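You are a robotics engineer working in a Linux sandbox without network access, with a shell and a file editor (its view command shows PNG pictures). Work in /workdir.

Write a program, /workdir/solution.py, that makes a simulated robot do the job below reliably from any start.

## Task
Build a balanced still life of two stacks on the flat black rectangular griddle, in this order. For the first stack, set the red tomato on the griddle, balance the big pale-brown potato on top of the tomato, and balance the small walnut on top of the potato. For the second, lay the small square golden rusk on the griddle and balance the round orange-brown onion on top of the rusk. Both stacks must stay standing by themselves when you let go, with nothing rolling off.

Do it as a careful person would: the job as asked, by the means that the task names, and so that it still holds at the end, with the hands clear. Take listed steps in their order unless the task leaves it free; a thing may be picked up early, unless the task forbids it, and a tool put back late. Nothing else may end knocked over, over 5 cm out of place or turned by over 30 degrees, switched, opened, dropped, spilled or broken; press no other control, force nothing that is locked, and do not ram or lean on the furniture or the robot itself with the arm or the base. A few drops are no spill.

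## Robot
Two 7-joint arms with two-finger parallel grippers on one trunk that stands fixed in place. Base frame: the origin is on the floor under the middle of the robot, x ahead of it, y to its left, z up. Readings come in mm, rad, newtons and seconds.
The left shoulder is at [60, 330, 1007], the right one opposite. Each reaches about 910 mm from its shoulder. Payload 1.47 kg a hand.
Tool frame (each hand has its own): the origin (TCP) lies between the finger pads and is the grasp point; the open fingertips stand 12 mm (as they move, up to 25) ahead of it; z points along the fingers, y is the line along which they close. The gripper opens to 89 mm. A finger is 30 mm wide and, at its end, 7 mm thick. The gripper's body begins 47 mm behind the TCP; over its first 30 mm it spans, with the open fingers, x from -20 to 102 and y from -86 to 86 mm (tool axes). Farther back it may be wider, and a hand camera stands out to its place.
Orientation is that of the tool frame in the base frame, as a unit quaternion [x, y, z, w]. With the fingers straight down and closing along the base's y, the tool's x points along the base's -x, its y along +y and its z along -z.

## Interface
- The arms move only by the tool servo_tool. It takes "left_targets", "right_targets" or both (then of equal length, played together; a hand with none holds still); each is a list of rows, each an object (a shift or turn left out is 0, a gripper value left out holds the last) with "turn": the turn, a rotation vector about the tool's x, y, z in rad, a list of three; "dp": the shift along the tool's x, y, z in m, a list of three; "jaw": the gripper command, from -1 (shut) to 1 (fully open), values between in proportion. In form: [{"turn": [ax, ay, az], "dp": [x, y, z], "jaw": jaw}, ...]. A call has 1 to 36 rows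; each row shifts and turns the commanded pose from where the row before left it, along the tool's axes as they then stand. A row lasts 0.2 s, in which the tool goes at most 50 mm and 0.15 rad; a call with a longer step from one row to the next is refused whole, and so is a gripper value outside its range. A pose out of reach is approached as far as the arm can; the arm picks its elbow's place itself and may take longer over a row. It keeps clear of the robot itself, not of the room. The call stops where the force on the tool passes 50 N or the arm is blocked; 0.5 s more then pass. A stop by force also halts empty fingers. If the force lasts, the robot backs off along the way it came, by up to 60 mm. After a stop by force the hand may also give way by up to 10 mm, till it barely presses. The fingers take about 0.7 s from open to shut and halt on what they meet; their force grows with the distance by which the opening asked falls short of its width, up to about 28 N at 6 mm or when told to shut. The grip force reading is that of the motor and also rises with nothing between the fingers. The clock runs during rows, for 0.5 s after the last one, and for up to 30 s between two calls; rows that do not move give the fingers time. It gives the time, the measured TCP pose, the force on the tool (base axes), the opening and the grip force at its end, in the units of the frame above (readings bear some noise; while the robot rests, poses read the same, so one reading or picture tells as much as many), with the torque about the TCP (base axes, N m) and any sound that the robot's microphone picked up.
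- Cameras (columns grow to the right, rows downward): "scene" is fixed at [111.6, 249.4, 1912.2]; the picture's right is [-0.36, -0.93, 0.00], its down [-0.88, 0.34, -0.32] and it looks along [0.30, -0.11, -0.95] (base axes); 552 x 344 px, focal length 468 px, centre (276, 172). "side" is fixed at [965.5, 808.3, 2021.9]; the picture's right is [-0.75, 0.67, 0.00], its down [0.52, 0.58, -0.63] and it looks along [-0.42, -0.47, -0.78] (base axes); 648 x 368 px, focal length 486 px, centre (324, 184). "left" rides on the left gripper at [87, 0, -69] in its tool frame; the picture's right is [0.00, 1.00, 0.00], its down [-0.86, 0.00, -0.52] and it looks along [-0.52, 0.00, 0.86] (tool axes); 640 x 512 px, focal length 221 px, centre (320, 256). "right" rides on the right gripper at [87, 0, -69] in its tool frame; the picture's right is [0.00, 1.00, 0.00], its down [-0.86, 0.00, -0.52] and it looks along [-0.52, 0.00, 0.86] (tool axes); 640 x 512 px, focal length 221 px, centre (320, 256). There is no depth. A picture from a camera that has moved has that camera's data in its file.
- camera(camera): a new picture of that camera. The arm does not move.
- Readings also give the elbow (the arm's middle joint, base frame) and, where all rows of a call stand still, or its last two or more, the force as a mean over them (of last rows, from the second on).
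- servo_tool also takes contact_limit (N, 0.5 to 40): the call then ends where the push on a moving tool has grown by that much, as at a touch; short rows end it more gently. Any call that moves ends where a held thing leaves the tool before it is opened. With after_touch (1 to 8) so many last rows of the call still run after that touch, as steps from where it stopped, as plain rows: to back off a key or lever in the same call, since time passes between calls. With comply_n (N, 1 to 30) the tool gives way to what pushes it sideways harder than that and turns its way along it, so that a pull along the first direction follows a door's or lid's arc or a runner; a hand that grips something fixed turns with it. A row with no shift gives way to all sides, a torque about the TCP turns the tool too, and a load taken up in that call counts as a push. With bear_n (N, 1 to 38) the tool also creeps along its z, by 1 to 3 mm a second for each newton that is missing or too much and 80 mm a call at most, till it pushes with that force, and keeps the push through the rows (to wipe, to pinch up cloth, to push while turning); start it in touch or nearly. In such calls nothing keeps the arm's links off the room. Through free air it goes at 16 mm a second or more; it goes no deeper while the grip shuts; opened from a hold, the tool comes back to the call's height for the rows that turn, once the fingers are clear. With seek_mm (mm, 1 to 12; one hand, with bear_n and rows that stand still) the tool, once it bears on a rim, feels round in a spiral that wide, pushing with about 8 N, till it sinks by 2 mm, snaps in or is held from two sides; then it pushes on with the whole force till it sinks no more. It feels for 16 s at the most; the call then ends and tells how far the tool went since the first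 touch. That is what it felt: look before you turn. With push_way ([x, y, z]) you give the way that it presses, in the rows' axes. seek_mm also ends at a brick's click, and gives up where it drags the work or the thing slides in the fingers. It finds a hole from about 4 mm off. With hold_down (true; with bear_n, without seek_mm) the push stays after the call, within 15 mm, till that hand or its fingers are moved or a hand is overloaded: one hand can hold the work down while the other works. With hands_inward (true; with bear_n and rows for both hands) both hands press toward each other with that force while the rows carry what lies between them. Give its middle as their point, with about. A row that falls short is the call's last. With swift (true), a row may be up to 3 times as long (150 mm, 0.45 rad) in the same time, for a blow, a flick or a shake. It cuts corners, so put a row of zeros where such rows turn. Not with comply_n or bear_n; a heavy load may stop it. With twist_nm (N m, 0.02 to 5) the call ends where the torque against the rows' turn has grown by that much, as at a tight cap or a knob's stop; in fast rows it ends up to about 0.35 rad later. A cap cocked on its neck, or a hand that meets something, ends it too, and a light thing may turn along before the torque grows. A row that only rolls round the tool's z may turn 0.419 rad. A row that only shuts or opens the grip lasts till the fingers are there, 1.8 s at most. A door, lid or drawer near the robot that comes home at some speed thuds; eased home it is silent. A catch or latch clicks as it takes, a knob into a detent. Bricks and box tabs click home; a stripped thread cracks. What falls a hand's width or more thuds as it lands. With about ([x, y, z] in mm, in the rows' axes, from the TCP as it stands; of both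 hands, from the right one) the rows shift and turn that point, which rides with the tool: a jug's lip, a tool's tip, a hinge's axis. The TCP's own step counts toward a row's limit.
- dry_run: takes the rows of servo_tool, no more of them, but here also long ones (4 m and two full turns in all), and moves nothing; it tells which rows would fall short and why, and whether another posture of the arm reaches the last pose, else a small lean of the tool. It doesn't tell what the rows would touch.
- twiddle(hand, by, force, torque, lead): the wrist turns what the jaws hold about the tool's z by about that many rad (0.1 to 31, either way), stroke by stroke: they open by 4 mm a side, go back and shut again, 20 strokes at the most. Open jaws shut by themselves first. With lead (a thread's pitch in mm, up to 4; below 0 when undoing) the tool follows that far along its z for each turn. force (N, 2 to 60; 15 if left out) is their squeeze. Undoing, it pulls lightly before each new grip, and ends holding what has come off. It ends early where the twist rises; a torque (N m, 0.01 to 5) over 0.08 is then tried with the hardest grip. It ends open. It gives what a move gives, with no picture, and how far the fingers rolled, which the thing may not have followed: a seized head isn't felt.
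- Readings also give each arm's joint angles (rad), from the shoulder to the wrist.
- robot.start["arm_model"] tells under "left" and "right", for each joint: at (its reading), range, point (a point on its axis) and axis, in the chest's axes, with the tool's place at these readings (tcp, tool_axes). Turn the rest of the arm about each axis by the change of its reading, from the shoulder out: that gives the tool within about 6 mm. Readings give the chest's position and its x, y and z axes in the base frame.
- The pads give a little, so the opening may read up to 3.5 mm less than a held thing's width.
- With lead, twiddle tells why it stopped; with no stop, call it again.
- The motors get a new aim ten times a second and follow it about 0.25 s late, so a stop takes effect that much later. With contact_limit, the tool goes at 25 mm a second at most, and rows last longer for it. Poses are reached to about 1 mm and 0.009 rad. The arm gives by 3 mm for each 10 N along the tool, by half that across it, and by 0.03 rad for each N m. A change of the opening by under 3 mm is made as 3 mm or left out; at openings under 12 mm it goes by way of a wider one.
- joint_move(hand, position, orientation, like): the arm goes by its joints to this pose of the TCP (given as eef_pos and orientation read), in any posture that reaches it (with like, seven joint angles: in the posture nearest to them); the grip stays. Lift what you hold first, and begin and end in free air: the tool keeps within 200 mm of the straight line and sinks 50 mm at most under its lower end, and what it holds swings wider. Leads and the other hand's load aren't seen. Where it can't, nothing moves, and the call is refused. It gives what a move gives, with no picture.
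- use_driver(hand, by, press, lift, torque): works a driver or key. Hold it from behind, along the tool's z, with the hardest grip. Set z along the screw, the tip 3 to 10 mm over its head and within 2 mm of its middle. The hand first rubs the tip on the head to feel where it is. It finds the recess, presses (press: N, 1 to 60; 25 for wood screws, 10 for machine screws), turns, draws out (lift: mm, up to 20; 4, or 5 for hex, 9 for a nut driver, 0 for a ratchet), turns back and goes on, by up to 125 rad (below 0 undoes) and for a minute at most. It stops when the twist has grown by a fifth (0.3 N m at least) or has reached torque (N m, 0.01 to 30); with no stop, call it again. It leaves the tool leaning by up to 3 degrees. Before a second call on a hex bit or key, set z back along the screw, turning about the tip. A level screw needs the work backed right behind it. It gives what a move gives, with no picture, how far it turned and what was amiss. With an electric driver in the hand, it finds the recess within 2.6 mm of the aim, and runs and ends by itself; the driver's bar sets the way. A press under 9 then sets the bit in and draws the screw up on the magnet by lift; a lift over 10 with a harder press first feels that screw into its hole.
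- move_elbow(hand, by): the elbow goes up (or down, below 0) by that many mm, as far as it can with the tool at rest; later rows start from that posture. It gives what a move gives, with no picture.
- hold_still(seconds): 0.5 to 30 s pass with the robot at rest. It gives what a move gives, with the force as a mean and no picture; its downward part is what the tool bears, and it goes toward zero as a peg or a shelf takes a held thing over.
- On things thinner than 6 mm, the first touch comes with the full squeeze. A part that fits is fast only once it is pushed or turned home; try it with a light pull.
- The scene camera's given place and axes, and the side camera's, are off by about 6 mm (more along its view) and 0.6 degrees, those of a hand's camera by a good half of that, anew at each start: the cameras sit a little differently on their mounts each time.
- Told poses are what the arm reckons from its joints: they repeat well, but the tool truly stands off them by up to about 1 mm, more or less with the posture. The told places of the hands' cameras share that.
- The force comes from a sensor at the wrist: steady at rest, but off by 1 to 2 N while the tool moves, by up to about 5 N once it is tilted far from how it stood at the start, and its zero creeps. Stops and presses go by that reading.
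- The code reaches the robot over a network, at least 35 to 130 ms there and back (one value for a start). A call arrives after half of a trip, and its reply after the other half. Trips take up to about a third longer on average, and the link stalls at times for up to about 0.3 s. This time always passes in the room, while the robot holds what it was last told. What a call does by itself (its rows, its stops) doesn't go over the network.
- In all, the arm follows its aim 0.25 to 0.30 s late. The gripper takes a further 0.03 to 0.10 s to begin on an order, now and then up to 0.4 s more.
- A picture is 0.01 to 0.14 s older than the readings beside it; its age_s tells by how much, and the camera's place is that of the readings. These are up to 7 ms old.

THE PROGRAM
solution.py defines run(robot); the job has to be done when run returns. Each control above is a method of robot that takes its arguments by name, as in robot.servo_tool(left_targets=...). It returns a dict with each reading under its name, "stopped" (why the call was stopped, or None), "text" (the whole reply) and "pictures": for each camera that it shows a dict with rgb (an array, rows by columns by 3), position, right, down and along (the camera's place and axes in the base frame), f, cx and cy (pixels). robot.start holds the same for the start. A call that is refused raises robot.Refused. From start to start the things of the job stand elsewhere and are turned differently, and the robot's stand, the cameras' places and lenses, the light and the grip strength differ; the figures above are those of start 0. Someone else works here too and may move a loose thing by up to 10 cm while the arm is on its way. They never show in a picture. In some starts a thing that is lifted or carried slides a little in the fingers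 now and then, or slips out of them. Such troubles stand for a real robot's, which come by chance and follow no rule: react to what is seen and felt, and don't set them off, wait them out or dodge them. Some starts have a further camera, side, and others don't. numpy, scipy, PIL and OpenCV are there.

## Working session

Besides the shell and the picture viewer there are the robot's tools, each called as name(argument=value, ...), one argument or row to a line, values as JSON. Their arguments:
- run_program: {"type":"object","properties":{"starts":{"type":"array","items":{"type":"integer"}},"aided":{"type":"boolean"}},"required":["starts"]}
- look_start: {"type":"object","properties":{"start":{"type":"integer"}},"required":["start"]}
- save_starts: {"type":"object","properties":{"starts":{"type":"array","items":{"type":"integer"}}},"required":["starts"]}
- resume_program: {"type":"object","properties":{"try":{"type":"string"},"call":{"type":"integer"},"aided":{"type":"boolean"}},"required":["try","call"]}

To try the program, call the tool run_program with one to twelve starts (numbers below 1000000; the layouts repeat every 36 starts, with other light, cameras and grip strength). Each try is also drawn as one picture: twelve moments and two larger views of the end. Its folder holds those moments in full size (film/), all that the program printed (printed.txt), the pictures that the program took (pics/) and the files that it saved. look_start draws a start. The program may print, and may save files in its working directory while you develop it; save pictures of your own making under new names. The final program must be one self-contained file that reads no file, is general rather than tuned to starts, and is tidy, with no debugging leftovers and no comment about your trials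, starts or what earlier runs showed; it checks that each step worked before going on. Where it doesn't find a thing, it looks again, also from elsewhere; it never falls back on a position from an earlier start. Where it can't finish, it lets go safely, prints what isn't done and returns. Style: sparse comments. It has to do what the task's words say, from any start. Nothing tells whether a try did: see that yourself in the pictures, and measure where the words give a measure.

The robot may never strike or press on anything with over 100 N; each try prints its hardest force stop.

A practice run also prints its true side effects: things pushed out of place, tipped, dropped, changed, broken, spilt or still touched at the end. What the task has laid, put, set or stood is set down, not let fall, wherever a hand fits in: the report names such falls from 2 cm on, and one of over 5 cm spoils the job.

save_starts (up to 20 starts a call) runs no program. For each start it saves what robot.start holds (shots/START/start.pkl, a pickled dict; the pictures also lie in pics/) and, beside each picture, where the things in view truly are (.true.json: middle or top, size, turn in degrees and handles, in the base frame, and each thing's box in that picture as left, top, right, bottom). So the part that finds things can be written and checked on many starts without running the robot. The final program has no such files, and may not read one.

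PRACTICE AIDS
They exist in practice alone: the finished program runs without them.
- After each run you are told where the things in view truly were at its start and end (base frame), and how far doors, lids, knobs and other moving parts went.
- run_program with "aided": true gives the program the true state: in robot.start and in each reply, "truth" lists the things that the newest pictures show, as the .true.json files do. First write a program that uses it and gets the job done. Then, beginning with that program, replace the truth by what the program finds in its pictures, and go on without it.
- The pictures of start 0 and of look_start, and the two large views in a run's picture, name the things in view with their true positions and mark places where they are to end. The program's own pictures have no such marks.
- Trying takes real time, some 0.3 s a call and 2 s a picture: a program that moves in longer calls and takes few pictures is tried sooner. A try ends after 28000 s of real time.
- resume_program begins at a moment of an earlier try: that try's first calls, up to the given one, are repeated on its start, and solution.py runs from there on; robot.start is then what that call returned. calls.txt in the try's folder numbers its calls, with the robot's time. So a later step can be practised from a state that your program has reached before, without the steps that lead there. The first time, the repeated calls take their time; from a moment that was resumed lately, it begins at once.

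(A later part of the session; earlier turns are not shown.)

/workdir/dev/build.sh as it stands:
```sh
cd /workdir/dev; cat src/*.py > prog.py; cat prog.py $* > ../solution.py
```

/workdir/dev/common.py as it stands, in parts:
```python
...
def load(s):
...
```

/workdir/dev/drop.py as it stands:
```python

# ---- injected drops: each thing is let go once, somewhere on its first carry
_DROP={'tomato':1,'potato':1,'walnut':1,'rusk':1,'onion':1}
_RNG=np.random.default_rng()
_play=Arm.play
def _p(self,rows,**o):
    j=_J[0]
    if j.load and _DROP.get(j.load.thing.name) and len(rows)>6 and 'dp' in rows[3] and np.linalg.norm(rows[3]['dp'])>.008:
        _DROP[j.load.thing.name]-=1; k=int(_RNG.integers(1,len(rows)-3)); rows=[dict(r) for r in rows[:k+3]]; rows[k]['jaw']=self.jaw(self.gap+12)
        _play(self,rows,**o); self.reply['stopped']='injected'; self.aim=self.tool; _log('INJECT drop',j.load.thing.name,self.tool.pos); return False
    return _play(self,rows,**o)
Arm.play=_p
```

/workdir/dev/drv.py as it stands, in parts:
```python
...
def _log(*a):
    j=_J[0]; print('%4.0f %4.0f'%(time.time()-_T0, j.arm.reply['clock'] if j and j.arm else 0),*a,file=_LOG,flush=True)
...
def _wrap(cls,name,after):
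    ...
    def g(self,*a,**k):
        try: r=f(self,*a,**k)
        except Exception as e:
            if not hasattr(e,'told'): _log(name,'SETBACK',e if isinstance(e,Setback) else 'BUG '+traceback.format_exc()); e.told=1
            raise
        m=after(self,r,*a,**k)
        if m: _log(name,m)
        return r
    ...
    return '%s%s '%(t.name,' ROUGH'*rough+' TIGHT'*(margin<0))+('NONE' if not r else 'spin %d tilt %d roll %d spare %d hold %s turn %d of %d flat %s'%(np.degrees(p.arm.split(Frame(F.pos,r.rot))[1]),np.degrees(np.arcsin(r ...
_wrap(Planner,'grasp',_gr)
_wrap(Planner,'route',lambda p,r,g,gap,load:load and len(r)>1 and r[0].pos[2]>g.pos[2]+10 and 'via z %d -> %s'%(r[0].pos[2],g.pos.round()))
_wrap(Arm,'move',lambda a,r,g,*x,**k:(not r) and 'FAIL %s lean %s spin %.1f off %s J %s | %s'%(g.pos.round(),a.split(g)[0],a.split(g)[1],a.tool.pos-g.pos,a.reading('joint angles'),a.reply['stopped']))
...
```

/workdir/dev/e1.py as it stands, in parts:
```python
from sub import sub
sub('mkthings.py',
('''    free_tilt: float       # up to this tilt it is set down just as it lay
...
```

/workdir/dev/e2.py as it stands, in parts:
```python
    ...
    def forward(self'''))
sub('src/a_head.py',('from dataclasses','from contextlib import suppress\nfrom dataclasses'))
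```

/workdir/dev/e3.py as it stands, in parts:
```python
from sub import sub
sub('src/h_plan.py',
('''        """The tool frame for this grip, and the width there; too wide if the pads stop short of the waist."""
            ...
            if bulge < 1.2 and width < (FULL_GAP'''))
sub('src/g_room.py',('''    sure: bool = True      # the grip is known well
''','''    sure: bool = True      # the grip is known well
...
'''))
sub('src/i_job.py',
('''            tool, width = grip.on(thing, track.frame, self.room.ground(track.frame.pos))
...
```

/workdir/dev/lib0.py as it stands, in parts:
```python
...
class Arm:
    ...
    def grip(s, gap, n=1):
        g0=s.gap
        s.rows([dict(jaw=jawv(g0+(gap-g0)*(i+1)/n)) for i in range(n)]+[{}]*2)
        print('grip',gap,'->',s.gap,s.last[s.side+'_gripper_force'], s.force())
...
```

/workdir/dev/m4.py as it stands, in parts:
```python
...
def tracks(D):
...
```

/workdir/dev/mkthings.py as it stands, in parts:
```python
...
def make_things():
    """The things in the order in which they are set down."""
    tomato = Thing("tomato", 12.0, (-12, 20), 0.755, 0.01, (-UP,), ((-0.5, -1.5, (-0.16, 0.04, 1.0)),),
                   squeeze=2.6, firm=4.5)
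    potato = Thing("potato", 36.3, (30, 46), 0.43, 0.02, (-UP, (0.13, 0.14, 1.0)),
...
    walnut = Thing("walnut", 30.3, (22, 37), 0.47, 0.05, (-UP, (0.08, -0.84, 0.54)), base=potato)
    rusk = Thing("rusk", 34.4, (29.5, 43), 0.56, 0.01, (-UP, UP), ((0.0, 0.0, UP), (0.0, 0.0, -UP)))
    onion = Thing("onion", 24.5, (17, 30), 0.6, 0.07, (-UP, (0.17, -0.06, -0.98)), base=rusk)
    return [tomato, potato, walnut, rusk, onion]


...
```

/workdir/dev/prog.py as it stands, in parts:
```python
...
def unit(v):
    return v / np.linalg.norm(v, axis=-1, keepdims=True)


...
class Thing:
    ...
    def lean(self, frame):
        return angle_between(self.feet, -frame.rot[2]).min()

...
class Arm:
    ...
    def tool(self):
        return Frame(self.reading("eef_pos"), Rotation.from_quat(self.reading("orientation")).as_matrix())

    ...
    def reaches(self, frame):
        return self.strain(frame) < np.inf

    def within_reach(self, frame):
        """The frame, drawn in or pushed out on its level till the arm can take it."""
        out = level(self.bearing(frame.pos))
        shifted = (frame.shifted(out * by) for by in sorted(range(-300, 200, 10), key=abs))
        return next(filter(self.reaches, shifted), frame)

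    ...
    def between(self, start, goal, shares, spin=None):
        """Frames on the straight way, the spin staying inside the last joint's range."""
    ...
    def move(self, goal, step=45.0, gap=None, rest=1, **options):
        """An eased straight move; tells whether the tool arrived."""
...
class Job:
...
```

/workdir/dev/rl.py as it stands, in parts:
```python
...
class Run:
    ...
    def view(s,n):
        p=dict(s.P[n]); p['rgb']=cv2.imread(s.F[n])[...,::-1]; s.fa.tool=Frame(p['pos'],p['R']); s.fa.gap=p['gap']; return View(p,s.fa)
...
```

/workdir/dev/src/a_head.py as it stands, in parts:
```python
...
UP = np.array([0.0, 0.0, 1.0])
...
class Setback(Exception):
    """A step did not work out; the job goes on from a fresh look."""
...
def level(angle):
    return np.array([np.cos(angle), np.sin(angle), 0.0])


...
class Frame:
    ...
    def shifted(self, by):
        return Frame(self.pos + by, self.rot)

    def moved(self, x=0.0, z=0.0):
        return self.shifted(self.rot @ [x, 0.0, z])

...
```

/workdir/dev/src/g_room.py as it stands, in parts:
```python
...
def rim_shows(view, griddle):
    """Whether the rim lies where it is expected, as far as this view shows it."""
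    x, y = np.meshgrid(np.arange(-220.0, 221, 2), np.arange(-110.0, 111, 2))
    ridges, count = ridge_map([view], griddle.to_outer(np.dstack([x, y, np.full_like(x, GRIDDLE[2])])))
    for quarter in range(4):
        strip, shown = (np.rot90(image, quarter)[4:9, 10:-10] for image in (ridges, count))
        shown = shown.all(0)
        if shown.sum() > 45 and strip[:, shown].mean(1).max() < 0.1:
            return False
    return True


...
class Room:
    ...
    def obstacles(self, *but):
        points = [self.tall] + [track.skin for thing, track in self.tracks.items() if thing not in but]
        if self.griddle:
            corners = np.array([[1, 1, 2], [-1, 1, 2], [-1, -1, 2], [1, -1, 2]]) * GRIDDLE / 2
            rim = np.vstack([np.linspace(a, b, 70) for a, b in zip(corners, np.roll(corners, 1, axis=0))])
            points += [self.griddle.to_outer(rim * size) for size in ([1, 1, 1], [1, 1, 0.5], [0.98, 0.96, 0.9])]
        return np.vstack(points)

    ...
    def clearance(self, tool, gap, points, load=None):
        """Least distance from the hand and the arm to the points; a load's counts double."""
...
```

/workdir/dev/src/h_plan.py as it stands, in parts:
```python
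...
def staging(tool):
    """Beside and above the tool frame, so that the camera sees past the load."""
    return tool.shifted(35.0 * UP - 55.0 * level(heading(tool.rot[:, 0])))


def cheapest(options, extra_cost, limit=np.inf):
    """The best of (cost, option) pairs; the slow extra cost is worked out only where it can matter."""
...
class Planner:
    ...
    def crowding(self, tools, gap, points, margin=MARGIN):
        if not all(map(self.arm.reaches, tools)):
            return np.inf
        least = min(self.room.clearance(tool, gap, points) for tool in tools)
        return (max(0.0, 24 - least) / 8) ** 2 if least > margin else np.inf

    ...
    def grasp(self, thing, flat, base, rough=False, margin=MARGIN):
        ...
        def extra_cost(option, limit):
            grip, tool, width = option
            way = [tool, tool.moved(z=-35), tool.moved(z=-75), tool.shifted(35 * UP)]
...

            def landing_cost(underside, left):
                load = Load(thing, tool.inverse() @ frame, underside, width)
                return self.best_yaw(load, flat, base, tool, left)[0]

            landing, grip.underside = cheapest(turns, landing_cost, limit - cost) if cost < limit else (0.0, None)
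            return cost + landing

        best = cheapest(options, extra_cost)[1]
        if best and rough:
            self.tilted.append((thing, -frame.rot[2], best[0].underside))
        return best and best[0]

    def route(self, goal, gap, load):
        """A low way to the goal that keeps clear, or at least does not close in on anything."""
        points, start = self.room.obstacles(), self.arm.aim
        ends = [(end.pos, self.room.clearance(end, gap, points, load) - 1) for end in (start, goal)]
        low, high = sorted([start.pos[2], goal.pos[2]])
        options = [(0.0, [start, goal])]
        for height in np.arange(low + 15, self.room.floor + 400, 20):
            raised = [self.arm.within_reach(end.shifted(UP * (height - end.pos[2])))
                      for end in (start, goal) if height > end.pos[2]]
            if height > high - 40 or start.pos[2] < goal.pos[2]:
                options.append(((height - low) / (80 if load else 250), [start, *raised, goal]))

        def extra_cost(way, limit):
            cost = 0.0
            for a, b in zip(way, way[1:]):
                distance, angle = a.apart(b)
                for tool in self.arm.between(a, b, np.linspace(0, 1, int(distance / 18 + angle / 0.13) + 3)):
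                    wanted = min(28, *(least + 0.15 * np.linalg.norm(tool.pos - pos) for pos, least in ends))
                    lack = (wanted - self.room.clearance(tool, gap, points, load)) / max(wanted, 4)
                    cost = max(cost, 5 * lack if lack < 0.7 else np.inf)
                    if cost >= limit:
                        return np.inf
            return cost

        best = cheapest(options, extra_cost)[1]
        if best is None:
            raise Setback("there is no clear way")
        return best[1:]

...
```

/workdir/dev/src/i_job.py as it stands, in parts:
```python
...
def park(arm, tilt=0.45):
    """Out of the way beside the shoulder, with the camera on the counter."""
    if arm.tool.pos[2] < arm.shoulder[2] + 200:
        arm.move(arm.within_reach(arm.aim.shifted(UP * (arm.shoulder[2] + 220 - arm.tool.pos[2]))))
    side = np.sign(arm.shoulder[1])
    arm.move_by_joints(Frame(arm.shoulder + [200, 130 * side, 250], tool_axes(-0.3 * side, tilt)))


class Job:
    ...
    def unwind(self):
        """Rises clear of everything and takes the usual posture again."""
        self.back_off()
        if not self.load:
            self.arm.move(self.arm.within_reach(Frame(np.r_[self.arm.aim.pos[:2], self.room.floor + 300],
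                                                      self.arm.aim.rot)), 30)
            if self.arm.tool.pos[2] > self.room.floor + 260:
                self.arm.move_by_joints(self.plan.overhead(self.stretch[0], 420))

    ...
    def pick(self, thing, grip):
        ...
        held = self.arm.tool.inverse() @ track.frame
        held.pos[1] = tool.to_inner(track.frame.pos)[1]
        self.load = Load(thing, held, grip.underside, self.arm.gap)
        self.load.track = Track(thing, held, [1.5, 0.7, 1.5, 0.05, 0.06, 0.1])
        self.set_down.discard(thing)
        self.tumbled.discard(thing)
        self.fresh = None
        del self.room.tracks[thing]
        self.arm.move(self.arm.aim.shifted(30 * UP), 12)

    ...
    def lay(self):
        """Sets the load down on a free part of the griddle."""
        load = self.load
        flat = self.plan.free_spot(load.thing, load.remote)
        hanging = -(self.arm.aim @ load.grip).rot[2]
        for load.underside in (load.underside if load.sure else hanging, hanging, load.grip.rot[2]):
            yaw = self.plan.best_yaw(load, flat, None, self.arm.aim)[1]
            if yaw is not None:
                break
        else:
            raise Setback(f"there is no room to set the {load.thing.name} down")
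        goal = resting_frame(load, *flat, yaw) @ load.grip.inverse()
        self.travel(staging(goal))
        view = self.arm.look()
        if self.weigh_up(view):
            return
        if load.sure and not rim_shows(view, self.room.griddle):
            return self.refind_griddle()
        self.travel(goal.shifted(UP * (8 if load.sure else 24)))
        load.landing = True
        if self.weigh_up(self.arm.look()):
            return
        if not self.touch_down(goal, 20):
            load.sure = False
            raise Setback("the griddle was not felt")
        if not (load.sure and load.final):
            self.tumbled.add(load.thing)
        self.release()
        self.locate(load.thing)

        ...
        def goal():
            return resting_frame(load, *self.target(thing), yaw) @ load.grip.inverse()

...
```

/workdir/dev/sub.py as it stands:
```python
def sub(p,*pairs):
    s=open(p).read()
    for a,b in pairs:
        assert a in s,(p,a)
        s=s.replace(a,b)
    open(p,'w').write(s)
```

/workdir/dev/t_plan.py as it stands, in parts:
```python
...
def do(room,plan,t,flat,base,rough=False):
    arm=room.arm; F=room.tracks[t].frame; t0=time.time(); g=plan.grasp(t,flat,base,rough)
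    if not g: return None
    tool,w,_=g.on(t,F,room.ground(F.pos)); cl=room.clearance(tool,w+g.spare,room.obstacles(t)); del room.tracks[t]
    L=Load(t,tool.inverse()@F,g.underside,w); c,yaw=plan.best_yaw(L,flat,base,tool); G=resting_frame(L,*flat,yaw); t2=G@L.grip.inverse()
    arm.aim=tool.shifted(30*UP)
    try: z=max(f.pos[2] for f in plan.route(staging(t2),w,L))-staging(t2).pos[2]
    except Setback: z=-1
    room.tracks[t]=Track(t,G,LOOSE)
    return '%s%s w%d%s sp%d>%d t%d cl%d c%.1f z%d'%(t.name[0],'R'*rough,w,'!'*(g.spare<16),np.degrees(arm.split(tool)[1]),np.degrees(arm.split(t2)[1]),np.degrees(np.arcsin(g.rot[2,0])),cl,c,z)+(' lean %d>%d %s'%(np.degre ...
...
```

View /workdir/dev/v.png

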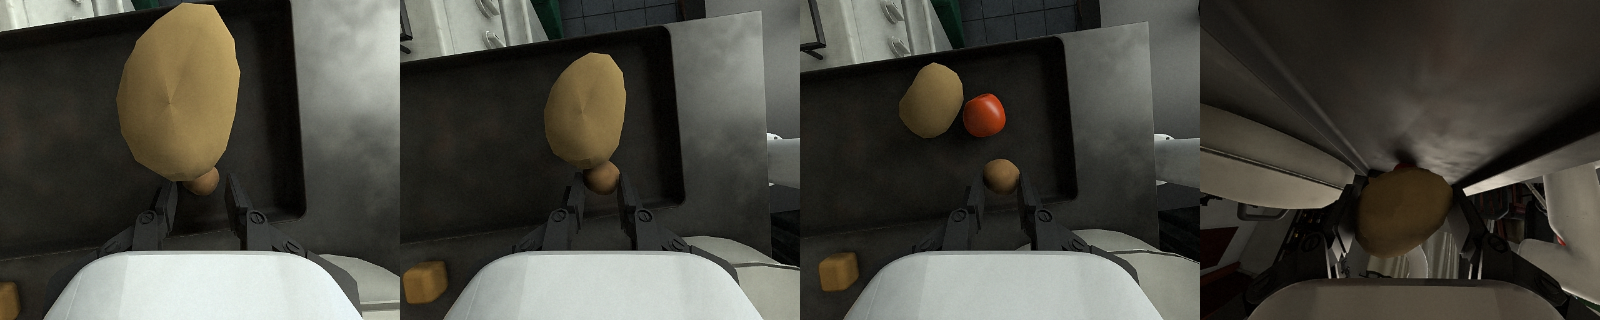

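```bash
cd /workdir/dev; cat > x3.py <<'E'
from sub import sub
sub('mkthings.py',
('''(-UP, (0.13, 0.14, 1.0)),
                   ((5.0, -0.5, (0.15, 0.05, 1.0)), (0.0, -1.5, -UP)), tomato, squeeze=8.5)''','''(-UP,), ((5.0, -0.5, (0.15, 0.05, 1.0)),),
                   base=tomato, squeeze=8.5)'''),
('base=rusk)','base=rusk, squeeze=8.5)'))
sub('src/g_room.py',('''as far as this view shows it."""
''','''as far as this view shows it."""
    if view.eye[2] < griddle.pos[2] + 100:
        return True
'''))
sub('src/i_job.py',('if load.sure and not rim_shows','if load.rounds < 3 and not rim_shows'),
('''        self.arm.move(self.arm.aim.shifted(30 * UP), 12)''','''        self.arm.move(self.plan.lift(self.load), 12)'''))
sub('src/h_plan.py',
('''            way = [tool, tool.moved(z=-35), tool.moved(z=-75), tool.shifted(35 * UP)]
            cost = self.crowding(way, width + grip.spare, points, margin)
''','''            cost = self.crowding([tool.moved(z=z) for z in (0, -35, -75)], width + grip.spare, points, margin)
'''),
('''    def route(self''','''    def lift(self, load):
        """Where to lift the load to: straight up, or aslant if something hangs over it."""
        start, points = self.arm.aim, self.room.obstacles()
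        ways = [(0.0, 30 * UP), (0.5, 30 * start.rot[:, 2] / start.rot[2, 2])]
        ways += [(1.0, 30 * UP + 25 * level(k * np.pi / 4)) for k in range(8)]

        def extra_cost(way, _):
            tools = [start.shifted(share * way) for share in (0.25, 0.5, 0.75, 1.0)]
            lacks = [max(0.0, 12 - self.room.clearance(tool, load.gap, points, load)) for tool in tools]
            return np.sum(np.square(lacks)) / 30 + 9 * (not self.arm.reaches(tools[-1]))

        return start.shifted(cheapest(ways, extra_cost)[1])

    def route(self'''),
('''        options = [(0.0, [start, goal])]
        for height in np.arange(low + 15, self.room.floor + 400, 20):
            raised = [self.arm.within_reach(end.shifted(UP * (height - end.pos[2])))
                      for end in (start, goal) if height > end.pos[2]]
            if height > high - 40 or start.pos[2] < goal.pos[2]:
                options.append(((height - low) / (80 if load else 250), [start, *raised, goal]))
''','''        options = [((high - low) / 2 if load else 0.0, [start, goal])]
        for height in np.arange(low + 10, self.room.floor + 400, 15):
            corners = [self.arm.within_reach(end.at_height(height)) for end in (start, goal) if height > end.pos[2]]
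            if height > high:
                options.append((height - low, [start, *corners, goal]))
            elif start.pos[2] < height:
                for share in (0.0, 0.6, 0.85) if load else (0.0,):
                    via = [self.arm.between(start, goal, [share])[0].at_height(height)] if share else []
                    mean = height - low + (1 - share) * (high - height) / 2 * bool(load)
                    options.append((mean + 5, [start, *corners, *filter(self.arm.reaches, via), goal]))
            elif height > high - 40:
                options.append((height - low, [start, *corners, goal]))
'''),
('''        best = cheapest(options, extra_cost)[1]
        if best is None:
            raise Setback("there is no clear way")''','''        best = cheapest([(height / (60 if load else 250), way) for height, way in options], extra_cost)[1]
        if best is None:
            raise Setback("there is no clear way")'''))
sub('src/a_head.py',('''    def moved(self''','''    def at_height(self, z):
        return Frame(np.r_[self.pos[:2], z], self.rot)

    def moved(self'''))
sub('src/i_job.py',('''            self.arm.move(self.arm.within_reach(Frame(np.r_[self.arm.aim.pos[:2], self.room.floor + 300],
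                                                      self.arm.aim.rot)), 30)''','''            self.arm.move(self.arm.within_reach(self.arm.aim.at_height(self.room.floor + 300)), 30)'''),
('arm.aim.shifted(UP * (arm.shoulder[2] + 220 - arm.tool.pos[2]))','arm.aim.at_height(arm.shoulder[2] + 220)'))
sub('t_plan.py',('''    try: z=max(f.pos[2] for f in plan.route(staging(t2),w,L))-staging(t2).pos[2]''','''    try: arm.aim=tool; arm.aim=plan.lift(L); z=str((arm.aim.pos-tool.pos).round()[:2]).replace('[0. 0.]','')+'/'.join('%d'%(f.pos[2]-tool.pos[2]) for f in plan.route(staging(t2),w,L))'''),('z%d','z%s'))
sub('drv.py',("load and len(r)>1 and r[0].pos[2]>g.pos[2]+10 and 'via z %d -> %s'%(r[0].pos[2],g.pos.round())","load and len(r)>1 and 'from %d via %s -> %s'%(p.arm.aim.pos[2],[int(f.pos[2]) for f in r[:-1]],g.pos.round())"),
("_wrap(Planner,'grasp',_gr)","_wrap(Planner,'grasp',_gr)\n_wrap(Planner,'lift',lambda p,r,l:np.linalg.norm((r.pos-p.arm.aim.pos)[:2])>1 and str(r.pos-p.arm.aim.pos))"))
E
python x3.py && python mkthings.py && sh build.sh drv.py && python t_plan.py 018 17 18 19 20 22 23 26 30; python t_plan.py 017 6 7 10 11 12 13 14 16
```

```text
17 t w44 sp-10>37 t0 cl22 c0.2 z40/40/39 | p w58 sp47>-98 t0 cl40 c1.2 z55/83 | w w36 sp-80>-21 t-17 cl15 c0.6 z128 | r w35 sp-99>-19 t0 cl40 c0.2 z55/55/39 | o w64 sp-6>1 t25 cl16 c0.7 z40/63
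18 t w44 sp7>28 t0 cl31 c0.2 z40/40/40 | p w58 sp-48>-107 t0 cl23 c1.1 z55/84 | w w36 sp-82>-16 t-17 cl5 c0.6 z[ 1. -9.]129 | r w35 sp35>15 t14 cl25 c0.5 z55/55/40 | o w63 sp1>10 t25 cl22 c0.7 z40/64
19 t w45 sp-123>7 t14 cl20 c0.7 z55/55/39 | p w58 sp52>81 t0 cl40 c0.8 z83 | w w33 sp121>44 t42 cl11 c1.5 z128 | r w35 sp-107>-19 t0 cl18 c0.2 z55/55/39 | o w62 sp9>16 t25 cl20 c0.7 z40/63
20 t w46 sp24>-5 t0 cl17 c0.2 z55/55/38 | p w58 sp-82>-92 t0 cl40 c0.9 z82 | w w34 sp-33>-11 t34 cl20 c0.9 z128 | r w45 sp29>24 t25 cl15 c0.7 z55/55/38 | o w63 sp-34>0 t42 cl15 c1.2 z40/62
22 t w45 sp-63>7 t0 cl21 c0.2 z55/55/39 | p w58 sp39>-98 t0 cl40 c1.2 z83 | w w34 sp-83>-26 t-34 cl6 c1.0 z85/129 | r w35 sp-2>11 t0 cl25 c0.0 z55/55/39 | o w62 sp-3>-47 t42 cl9 c1.4 z[-28.  -2.]63
23 t w44 sp-18>37 t-17 cl24 c0.7 z55/55/40 | p w58 sp-4>-97 t0 cl23 c1.0 z40/84 | w w36 sp100>23 t25 cl8 c1.0 z[  2. -14.]129 | r w35 sp-98>-19 t0 cl31 c0.2 z55/55/40 | o w62 sp21>26 t25 cl16 c0.7 z40/64
26 t w44 sp-36>33 t0 cl34 c0.3 z55/55/40 | p w58 sp94>77 t0 cl28 c0.7 z83 | w w36 sp-102>-21 t-17 cl18 c0.6 z129 | r w35 sp41>22 t14 cl28 c0.5 z55/55/40 | o w62 sp1>8 t25 cl19 c0.7 z55/55/64
30 t w48 sp17>79 t0 cl21 c0.6 z40/40/39 | p w58 sp54>73 t0 cl40 c0.7 z83 | w w36 sp-77>-24 t-17 cl26 c0.6 z129 | r w35 sp14>15 t14 cl9 c0.4 z40/40/39 | o w65 sp15>26 t25 cl19 c0.7 z40/63
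6 t w44 sp-104>33 t14 cl32 c0.8 z55/55/39 | p w58 sp-10>77 t0 cl31 c0.9 z82 | w w33 sp114>40 t42 cl12 c1.5 z128 | r w35 sp20>7 t25 cl19 c0.8 z55/55/39 | o w64 sp30>23 t25 cl12 c0.8 z40/63
7 t w44 sp-16>30 t0 cl37 c0.3 z40/40/39 | p w58 sp54>-105 t0 cl40 c1.3 z55/83 | w w36 sp-76>-24 t-17 cl29 c0.6 z129 | r w45 sp-72>-14 t0 cl24 c0.1 z55/55/39 | o w64 sp16>21 t34 cl9 c1.0 z40/63
10 t w44 sp47>32 t0 cl28 c0.1 z40/40/39 | p w58 sp-37>76 t0 cl40 c1.0 z83 | w w36 sp-84>-22 t-17 cl13 c0.6 z[-0. -9.]128 | r w35 sp17>17 t0 cl18 c0.1 z55/55/39 | o w65 sp20>18 t34 cl17 c1.0 z40/63
11 t w44 sp133>31 t14 cl31 c0.7 z55/55/40 | p w58 sp12>75 t0 cl33 c0.8 z84 | w w33 sp109>37 t42 cl5 c1.5 z[ 13. -25.]129 | r w35 sp-10>5 t14 cl14 c0.4 z55/55/40 | o w62 sp-5>1 t34 cl9 c0.9 z40/64
12 t w44 sp-51>27 t0 cl31 c0.3 z40/40/38 | p w58 sp-59>-108 t0 cl27 c1.1 z40/82 | w w34 sp-100>-17 t-17 cl21 c0.7 z128 | r w45 sp-94>-15 t0 cl19 c0.2 z55/55/38 | o w63 sp54>20 t34 cl18 c1.1 z40/62
13 t w44 sp134>37 t14 cl35 c0.7 z55/55/41 | p w58 sp-64>-99 t0 cl18 c0.9 z40/84 | w w36 sp98>22 t25 cl15 c1.0 z130 | r w45 sp-100>-20 t0 cl34 c0.2 z55/55/41 | o w65 sp25>66 t51 cl15 c1.7 z40/65
14 t w45 sp72>16 t0 cl14 c0.1 z40/40/39 | p w58 sp42>80 t0 cl40 c0.8 z83 | w w34 sp-112>-23 t0 cl15 c0.2 z128 | r w35 sp-128>-64 t-17 cl28 c0.8 z55/55/39 | o w64 sp5>15 t34 cl7 c0.9 z63
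16 t w45 sp-12>0 t0 cl14 c0.1 z40/40/38 | p w58 sp39>74 t0 cl40 c0.8 z82 | w w36 sp87>15 t25 cl10 c0.9 z40/40/127 | r w45 sp-105>-24 t0 cl15 c0.2 z55/55/38 | o w65 sp2>16 t34 cl10 c0.9 z40/62
```

```bash
cd /workdir/dev; python - <<'E'
from sub import sub
sub('src/h_plan.py',('cost = max(cost, 5 * lack if lack < 0.7 else np.inf)','cost = max(cost, 12 * max(0.0, lack) ** 2 if lack < 0.7 else np.inf)'),('(60 if load else 250)','(30 if load else 250)'))
E
sh build.sh drv.py && python t_plan.py 018 17 18 19 20 22 23 26 30 | sed 's/ w[0-9]* sp[^ ]* t[^ ]* cl[^ ]* c[^ ]*//g'
cat > flip.py <<'E'

# ---- practice: on some starts the potato is first turned upside down, on the others drops are injected
_i2=Job.__init__; _f2=Job.fetch
def _i3(self,robot):
    _i2(self,robot)
    if int(round(robot.start['left_eef_pos'][0]*10))%2:
        _DROP.clear(); _log('FLIP mode'); self.things[1].feet=unit(np.array([[.18,-.11,.98]]))
    else: _DROP['walnut']=0
def _f3(self,t):
    if t.name=='potato' and t.feet[0,2]>0 and t in self.room.tracks and t.lean(self.room.tracks[t].frame)<.6:
        t.feet=-UP[None]; self.tries[t]=0; _log('FLIP done')
    return _f2(self,t)
Job.__init__=_i3; Job.fetch=_f3
E
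sh build.sh drv.py drop.py flip.py; python - <<'E'
from common import *
print([(s,int(round(load(s)[0]['left_eef_pos'][0]*10))%2) for s in range(0,17)])
E
```

```text
17 t z40/40/39 | p z40/83 | w z128 | r z40/40/39 | o z40/63
18 t z40/40/40 | p z40/84 | w z[ 1. -9.]129 | r z55/55/40 | o z64
19 t z40/40/39 | p z83 | w z128 | r z40/40/39 | o z40/63
20 t z40/40/38 | p z40/40/82 | w z128 | r z40/40/38 | o z62
22 t z55/55/39 | p z83 | w z70/129 | r z40/40/39 | o z[-28.  -2.]63
23 t z40/40 | p z40/84 | w z[  2. -14.]55/55/129 | r z55/55/40 | o z40/64
26 t z55/55/40 | p z40/40/83 | w z129 | r z55/55/40 | o z40/64
30 t z40/40/39 | p z83 | w z129 | r z40/40/39 | o z40/63
[(0, 0), (1, 1), (2, 1), (3, 1), (4, 1), (5, 0), (6, 0), (7, 1), (8, 0), (9, 1), (10, 1), (11, 1), (12, 1), (13, 0), (14, 1), (15, 1), (16, 0)]
```

```bash
cd /workdir/dev; ls; wc -l src/*.py; cat build.sh; ls ../runs | tail -20
```

```text
build.sh
colours.py
common.py
drop.py
drv.py
e1.py
e2.py
e3.py
fit1.py
fit2.py
fit3.py
flip.py
joint0.pkl
joint1.pkl
left0.png
left1.png
left2.png
lib0.py
m3.py
m4.py
m5.py
m6.py
m7.py
m8.py
mkthings.py
model.py
model2.py
onion.npy
onion_dbg.png
onion_m.npy
onion_m0.npy
onion_nh.pkl
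onion_tracks.pkl
onion_tracks2.pkl
potato.npy
potato_dbg.png
potato_m.npy
potato_m0.npy
potato_tracks.pkl
potato_tracks2.pkl
probe1.py
prog.py
rl.py
rusk.npy
rusk_dbg.png
rusk_m.npy
rusk_nh.pkl
rusk_tracks.pkl
rusk_tracks2.pkl
scene0.png
scene1.png
scene2.png
sil.py
src
src_016
src_017
stays16.pkl
sub.py
t_blob.py
t_draw.py
t_find.py
t_grid.py
t_grid2.py
t_ih.py
t_map.py
t_plan.py
t_rel.py
t_room.py
t_rt.py
t_sweep.py
t_tall.py
tom0.pkl
tomato.npy
tomato_dbg.png
tomato_m.npy
tomato_m0.npy
tomato_tracks.pkl
tomato_tracks2.pkl
v.png
walnut.npy
walnut_dbg.png
walnut_m.npy
walnut_m0.npy
walnut_nh.pkl
walnut_tracks.pkl
walnut_tracks2.pkl
x1.py
x2.py
x3.py
x4.py
x5.py
x_lib.py
  134 src/a_head.py
  121 src/b_things.py
  178 src/c_arm.py
   88 src/d_view.py
  102 src/e_find.py
  147 src/f_fit.py
  182 src/g_room.py
  239 src/h_plan.py
  522 src/i_job.py
 1713 total
cd /workdir/dev; cat src/*.py > prog.py; cat prog.py $* > ../solution.py
016_start21
016_start25
016_start4
016_start8
017_start10
017_start11
017_start12
017_start13
017_start14
017_start16
017_start6
017_start7
018_start17
018_start18
018_start19
018_start20
018_start22
018_start23
018_start26
018_start30
```

```bash
cd /workdir/dev; cat src/a_head.py src/c_arm.py src/d_view.py
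```

```text
"""Builds two balanced stacks on the griddle: tomato, potato, walnut; then rusk, onion.

Lengths are in mm and angles in rad. A frame is a place with a rotation matrix.
"""
from contextlib import suppress
from dataclasses import dataclass, field, replace
from functools import lru_cache
from itertools import combinations, product

import cv2
import numpy as np
from scipy import ndimage
from scipy.spatial import ConvexHull
from scipy.spatial.transform import Rotation

UP = np.array([0.0, 0.0, 1.0])
CORNERS = np.array(list(np.ndindex(2, 2, 2)))
FINGERS_DOWN = np.diag([1.0, -1.0, -1.0])
CAMERA_IN_TOOL = np.array([87.0, 0.0, -69.0])
FULL_GAP = 88.8
LENS_SPREAD = np.array([2.5, 2.5, 3.0, 0.007, 0.007, 0.007, 0.3])
LOOSE = (15.0, 15.0, 15.0, 0.15, 0.15, 0.15)
SPIN_LIMIT = 2.45
WRIST_REACH = (215.0, 628.0)
GRIP_TILTS = (-0.6, -0.3, 0.0, 0.25, 0.45, 0.6, 0.75, 0.9)
ROUGH_ROLLS = (0.0, -0.4, 0.4)
ROUGH_HOLDS = ((0.0, 0.0), (0.0, 6.0), (8.0, 3.0), (-8.0, 3.0))
GRIDDLE = np.array([420.0, 200.0, 22.0])
GRIDDLE_FLOOR = 4.0
MARGIN = 2.5
TRIES = 12


class Setback(Exception):
    """A step did not work out; the job goes on from a fresh look."""


TROUBLES = (Setback, ValueError, LookupError, cv2.error)


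# ---------------------------------------------------------------- geometry

def unit(v):
    return v / np.linalg.norm(v, axis=-1, keepdims=True)


def wrap(angle):
    return (angle + np.pi) % (2 * np.pi) - np.pi


def heading(v):
    return np.arctan2(v[1], v[0])


def level(angle):
    return np.array([np.cos(angle), np.sin(angle), 0.0])


def directions(count):
    z = 1 - (2 * np.arange(count) + 1) / count
    angle = np.arange(count) * np.pi * (3 - np.sqrt(5))
    return np.c_[np.sqrt(1 - z ** 2) * np.cos(angle), np.sqrt(1 - z ** 2) * np.sin(angle), z]


def turned(vector):
    return cv2.Rodrigues(np.asarray(vector, float))[0]


def yawed(angle):
    return turned(UP * angle)


def turn_of(rot):
    return Rotation.from_matrix(rot).as_rotvec()


def angle_between(a, b):
    return np.arccos(np.clip(a @ b, -1, 1))


def swing(a, b):
    """Rotation vector of the shortest turn from direction a to direction b."""
    axis = np.cross(a, b)
    sine = np.linalg.norm(axis)
    return axis / sine * np.arctan2(sine, a @ b) if sine > 1e-9 else np.zeros(3)


def tool_axes(yaw, tilt=0.0):
    """Camera side toward yaw; a positive tilt points the fingers that way, camera on top."""
    return yawed(yaw) @ turned([0, -tilt, 0]) @ FINGERS_DOWN


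def fingertip(gap):
    """How far the fingertips stand ahead of the TCP; they swing on 55 mm links."""
    return np.sqrt(55.0 ** 2 - (gap / 2 - 9.0) ** 2) - 30.0


@dataclass
class Frame:
    pos: np.ndarray = field(default_factory=lambda: np.zeros(3))
    rot: np.ndarray = field(default_factory=lambda: np.eye(3))

    def __matmul__(self, other):
        return Frame(self.pos + self.rot @ other.pos, self.rot @ other.rot)

    def inverse(self):
        return Frame(-self.rot.T @ self.pos, self.rot.T)

    def to_outer(self, points):
        return points @ self.rot.T + self.pos

    def to_inner(self, points):
        return (points - self.pos) @ self.rot

    def shifted(self, by):
        return Frame(self.pos + by, self.rot)

    def at_height(self, z):
        return Frame(np.r_[self.pos[:2], z], self.rot)

    def moved(self, x=0.0, z=0.0):
        return self.shifted(self.rot @ [x, 0.0, z])

    def nudged(self, step):
        return Frame(self.pos + step[:3], turned(step[3:]) @ self.rot)

    def apart(self, other):
        return np.linalg.norm(self.pos - other.pos), np.linalg.norm(turn_of(self.rot.T @ other.rot))

    @property
    def yaw(self):
        return heading(turned(swing(self.rot[:, 2], UP)) @ self.rot[:, 0])


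# ---------------------------------------------------------------- arms

class Arm:
    """One arm: its kinematics, its moves and its camera."""

    def __init__(self, robot, side):
        self.robot, self.side, self.reply = robot, side, robot.start
        model = robot.start["arm_model"][side]
        chest = Frame(np.array(robot.start["chest position"]), np.array(robot.start["chest axes"]).T)
        self.zero, self.limits = np.array(model["at"]), np.array(model["range"])
        self.pivots = chest.to_outer(np.array(model["point"]))
        self.axes = unit(np.array(model["axis"]) @ chest.rot.T)
        self.tool_at_zero = Frame(chest.to_outer(np.array(model["tcp"])), self.tool.rot)
        self.shoulder = self.pivots[0]
        self.roll_sign = -np.sign(self.axes[6] @ self.tool.rot[:, 2])
        self.aim = self.tool
        self.lens_error = np.zeros(7)

    def reading(self, name):
        return np.array(self.reply[f"{self.side}_{name}"], float)

    @property
    def tool(self):
        return Frame(self.reading("eef_pos"), Rotation.from_quat(self.reading("orientation")).as_matrix())

    @property
    def gap(self):
        return float(self.reading("finger_gap"))

    @property
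    def gripping(self):
        return self.reading("gripper_force") > 1.5 and self.gap > 12

    def forward(self, joints):
        moved, pivots, axes = Frame(), [], []
        for pivot, axis, angle in zip(self.pivots, self.axes, joints - self.zero):
            pivots.append(moved.to_outer(pivot))
            axes.append(moved.rot @ axis)
            rot = turned(axis * angle)
            moved = moved @ Frame(pivot - rot @ pivot, rot)
        return moved @ self.tool_at_zero, np.array(pivots), np.array(axes)

    def bearing(self, pos):
        return heading(pos - self.shoulder)

    def split(self, frame):
        """The tool's lean from the vertical, and its spin away from 'camera outward'."""
        lean = swing(-UP, frame.rot[:, 2])
        return lean, wrap(heading(turned(-lean) @ frame.rot[:, 0]) - self.bearing(frame.pos))

    def wrist(self, frame):
        """Where the wrist joint stands for that tool frame, near enough for planning."""
        axis = frame.rot[:, 2]
        flange = frame.pos - 247.0 * axis
        out = level(self.bearing(flange)) + 0.3 * UP * np.linalg.norm(axis[:2])
        return flange - 76.0 * unit(out - axis * (out @ axis))

    def strain(self, frame):
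        """How awkward that tool frame is for the arm; infinite where it is out of reach."""
        span = self.wrist(frame) - self.shoulder
        length = np.linalg.norm(span)
        lean, spin = self.split(frame)
        radius = min(np.linalg.norm((frame.moved(z=z).pos - self.shoulder)[:2]) for z in (0, -247))
        margin = min(length - WRIST_REACH[0], WRIST_REACH[1] - length, radius - 175)
        if margin < 0 or abs(spin) > SPIN_LIMIT:
            return np.inf
        return 0.2 * spin ** 2 + 1.5 * np.linalg.norm(lean) + max(0.0, 1 - margin / 30)

    def reaches(self, frame):
        return self.strain(frame) < np.inf

    def within_reach(self, frame):
        """The frame, drawn in or pushed out on its level till the arm can take it."""
        out = level(self.bearing(frame.pos))
        shifted = (frame.shifted(out * by) for by in sorted(range(-300, 200, 10), key=abs))
        return next(filter(self.reaches, shifted), frame)

    def elbow(self, wrist):
        span = wrist - self.shoulder
        length = np.linalg.norm(span)
        along = np.clip((298.0 ** 2 - 351.0 ** 2 + length ** 2) / (2 * length), -298, 298)
        way = span / length
        return self.shoulder + along * way + np.sqrt(298.0 ** 2 - along ** 2) * unit(UP - way * way[2])

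    def posture(self, frame):
        """Joint angles for that tool frame with the elbow straight up."""
        joints = np.array([self.axes[0, 2] * self.bearing(frame.pos), 0, 0, 1.5, 0, 1.5,
                           self.roll_sign * self.split(frame)[1]])
        free = [0, 1, 3, 4, 5, 6]
        for _ in range(30):
            tool, pivots, axes = self.forward(joints)
            miss = np.r_[(frame.pos - tool.pos) / 300, turn_of(frame.rot @ tool.rot.T)]
            slope = np.c_[np.cross(axes, tool.pos - pivots) / 300, axes].T[:, free]
            joints[free] += np.clip(np.linalg.solve(slope.T @ slope + 1e-3 * np.eye(6), slope.T @ miss), -0.3, 0.3)
        return np.clip(joints, *self.limits.T)

    def between(self, start, goal, shares, spin=None):
        """Frames on the straight way, the spin staying inside the last joint's range."""
        (lean0, spin0), (lean1, spin1) = self.split(start), self.split(goal)
        if spin is not None:
            spin0 = spin + wrap(spin0 - spin)
        frames = []
        for s in shares:
            pos = start.pos + s * (goal.pos - start.pos)
            yaw = self.bearing(pos) + spin0 + s * (spin1 - spin0)
            frames.append(Frame(pos, turned(lean0 + s * (lean1 - lean0)) @ tool_axes(yaw)))
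        return frames

    def take(self, reply):
        self.reply = reply
        offset, angle = self.aim.apart(self.tool)
        if reply["stopped"] or offset > 2.5 or angle > 0.02:
            self.aim = self.tool
        return not reply["stopped"]

    def play(self, rows, **options):
        for first in range(0, len(rows), 36):
            reply = self.robot.servo_tool(**{f"{self.side}_targets": rows[first:first + 36]}, **options)
            if reply["stopped"]:
                break
        return self.take(reply)

    def move(self, goal, step=45.0, gap=None, rest=1, **options):
        """An eased straight move; tells whether the tool arrived."""
        spin = self.roll_sign * self.reading("joint angles")[6]
        probe = [self.aim] + self.between(self.aim, goal, np.linspace(0, 1, 9)[1:], spin)
        length, angle = np.sum([a.apart(b) for a, b in zip(probe, probe[1:])], axis=0)
        count = max(1, int(np.ceil(1.3 * max(length / step, angle / min(0.13, step / 200)))))
        while True:
            t = np.arange(1, count + 1) / count
            frames = [self.aim] + self.between(self.aim, goal, t - np.sin(2 * np.pi * t) * 0.04, spin)
            steps = [a.inverse() @ b for a, b in zip(frames, frames[1:])]
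            if all(s.apart(Frame())[0] < 49 and s.apart(Frame())[1] < 0.147 for s in steps):
                break
            count += 1
        rows = [{"dp": (s.pos / 1000).tolist(), "turn": turn_of(s.rot).tolist()} for s in steps]
        if gap is not None:
            rows[0]["jaw"] = self.jaw(gap)
        self.aim = goal
        unhindered = self.play(rows + [{}] * rest, **options)
        offset, angle = goal.apart(self.tool)
        return unhindered and offset < 4 and angle < 0.04

    def sink(self, by):
        """A short step straight down; gives the mean upward force after it."""
        self.aim = self.aim.shifted(-UP * by)
        self.play([{"dp": (-self.aim.rot[2] * by / 1000).tolist()}] + [{}] * 3)
        return self.reply.get(f"{self.side}_mean force", self.reading("contact_force"))[2]

    def move_by_joints(self, goal):
        """Also brings the elbow up and the last joint away from its ends."""
        with suppress(self.robot.Refused):
            self.take(self.robot.joint_move(
                hand=self.side, position=goal.pos.tolist(), like=self.posture(goal).tolist(),
                orientation=Rotation.from_matrix(goal.rot).as_quat().tolist()))
        return goal.apart(self.tool)[0] < 10 or self.move(goal)

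    def raise_elbow(self):
        """The servo lets the elbow drift sideways and down; this brings it back on top."""
        wrist = self.forward(self.reading("joint angles"))[1][5]
        sag = self.elbow(wrist)[2] - self.reading("elbow")[2]
        if sag > 15:
            with suppress(self.robot.Refused):
                self.take(self.robot.move_elbow(hand=self.side, by=float(sag)))

    @staticmethod
    def jaw(gap):
        return float(np.clip(2 * gap / FULL_GAP - 1, -1, 1))

    def set_gap(self, gap, step=3.2):
        count = max(1, int(abs(gap - self.gap) / step))
        gaps = np.linspace(self.gap, gap, count + 1)[1:]
        self.play([{"jaw": self.jaw(g)} for g in gaps] + [{}] * 3)

    def look(self):
        return View(self.robot.camera(camera=self.side)["pictures"][self.side], self)


# ---------------------------------------------------------------- pictures

@dataclass(eq=False)
class Camera:
    """Where a picture was taken from; a hand's camera is corrected by that arm's lens error."""

    told: Frame
    f: float
    centre: np.ndarray
    arm: Arm = None

    @property
    def frame(self):
        return self.told @ Frame().nudged(self.arm.lens_error[:6]) if self.arm else self.told

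    def project(self, points):
        local = self.frame.to_inner(points)
        return self.centre + self.f * local[..., :2] / np.maximum(local[..., 2:], 1.0)

    def sights(self, pixels):
        flat = (np.asarray(pixels, float) - self.centre) / self.f
        return unit(np.concatenate([flat, np.ones_like(flat[..., :1])], axis=-1))

    def rays(self, pixels):
        return self.sights(pixels) @ self.frame.rot.T


class View:
    """A picture with its camera; a hand's view also knows what the gripper hides."""

    def __init__(self, picture, arm=None):
        axes = np.stack([picture["right"], picture["down"], picture["along"]], axis=1)
        self.camera = Camera(Frame(np.array(picture["position"], float), axes), picture["f"],
                             np.array([picture["cx"], picture["cy"]]) - 0.5, arm)
        self.eye, self.raw = self.camera.told.pos, picture["rgb"]
        self.tool = arm.tool if arm else None
        sample = self.raw[::3, ::3].reshape(-1, 3).astype(np.float32)
        sample = sample[(sample.max(1) < 245) & (sample.mean(1) > 30)]
        self.cast = np.median(sample / sample.mean(1, keepdims=True), axis=0) if len(sample) else np.float32(1)
        self.unhidden = np.ones(self.raw.shape[:2], np.uint8)
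        if arm:
            self.unhidden -= self.cover([self.tool.to_outer(box) for box in box_corners(hand_boxes(arm.gap)[:6])], 3)
            self.unhidden[int(picture["cy"] + 0.62 * picture["f"]):] = 0

    def cover(self, bodies, grow=0):
        """Mask of the pixels that these convex bodies take up."""
        mask = np.zeros_like(self.unhidden)
        for points in bodies:
            depth = self.camera.frame.to_inner(points)[:, 2]
            if (depth > 10).sum() > 2:
                pixels = np.clip(self.camera.project(points[depth > 10]), -3000, 3000)
                cv2.fillConvexPoly(mask, cv2.convexHull(np.round(pixels).astype(np.int32)), 1)
        return cv2.dilate(mask, np.ones((2 * grow + 1,) * 2, np.uint8)) if grow else mask

    def balanced(self):
        return self.raw / self.cast

    def shades(self):
        """Log brightness, with the unhidden mask as a second channel."""
        return np.dstack([cv2.GaussianBlur(np.log(self.balanced().mean(2) + 12), (0, 0), 0.9), self.unhidden])

    @lru_cache(maxsize=2)
    def colours(self):
        """Hue in degrees, saturation and chroma."""
        smooth = cv2.GaussianBlur(self.balanced(), (0, 0), 0.7)
        hue, saturation, value = cv2.split(cv2.cvtColor(smooth, cv2.COLOR_RGB2HSV))
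        return (hue + 180) % 360 - 180, saturation * value / (value + 4), saturation * value


def hand_boxes(gap):
    """The hand as boxes in the tool frame: fingers first, then links, body, camera and wrist."""
    half, tip = gap / 2, fingertip(gap)
    right = [([-15.5, half, tip - 52], [15.5, half + 7, tip]),
             ([-10, half, tip - 52], [10, half + 14, tip - 8]),
             ([-19, half - 6, tip - 75], [19, half + 26, tip - 48])]
    left = [([lo[0], -hi[1], lo[2]], [hi[0], -lo[1], hi[2]]) for lo, hi in right]
    rest = [([-20, -min(86, half + 48), -85], [20, min(86, half + 48), -47]),
            ([-40, -70, -155], [40, 70, -72]),
            ([62, -24, -100], [108, 24, -47]),
            ([0, -14, -160], [80, 14, -85]),
            ([-48, -48, -300], [48, 48, -150])]
    return np.array(right + left + rest, float)


def box_corners(boxes):
    return boxes[:, :1] + CORNERS * (boxes[:, 1:] - boxes[:, :1])
```

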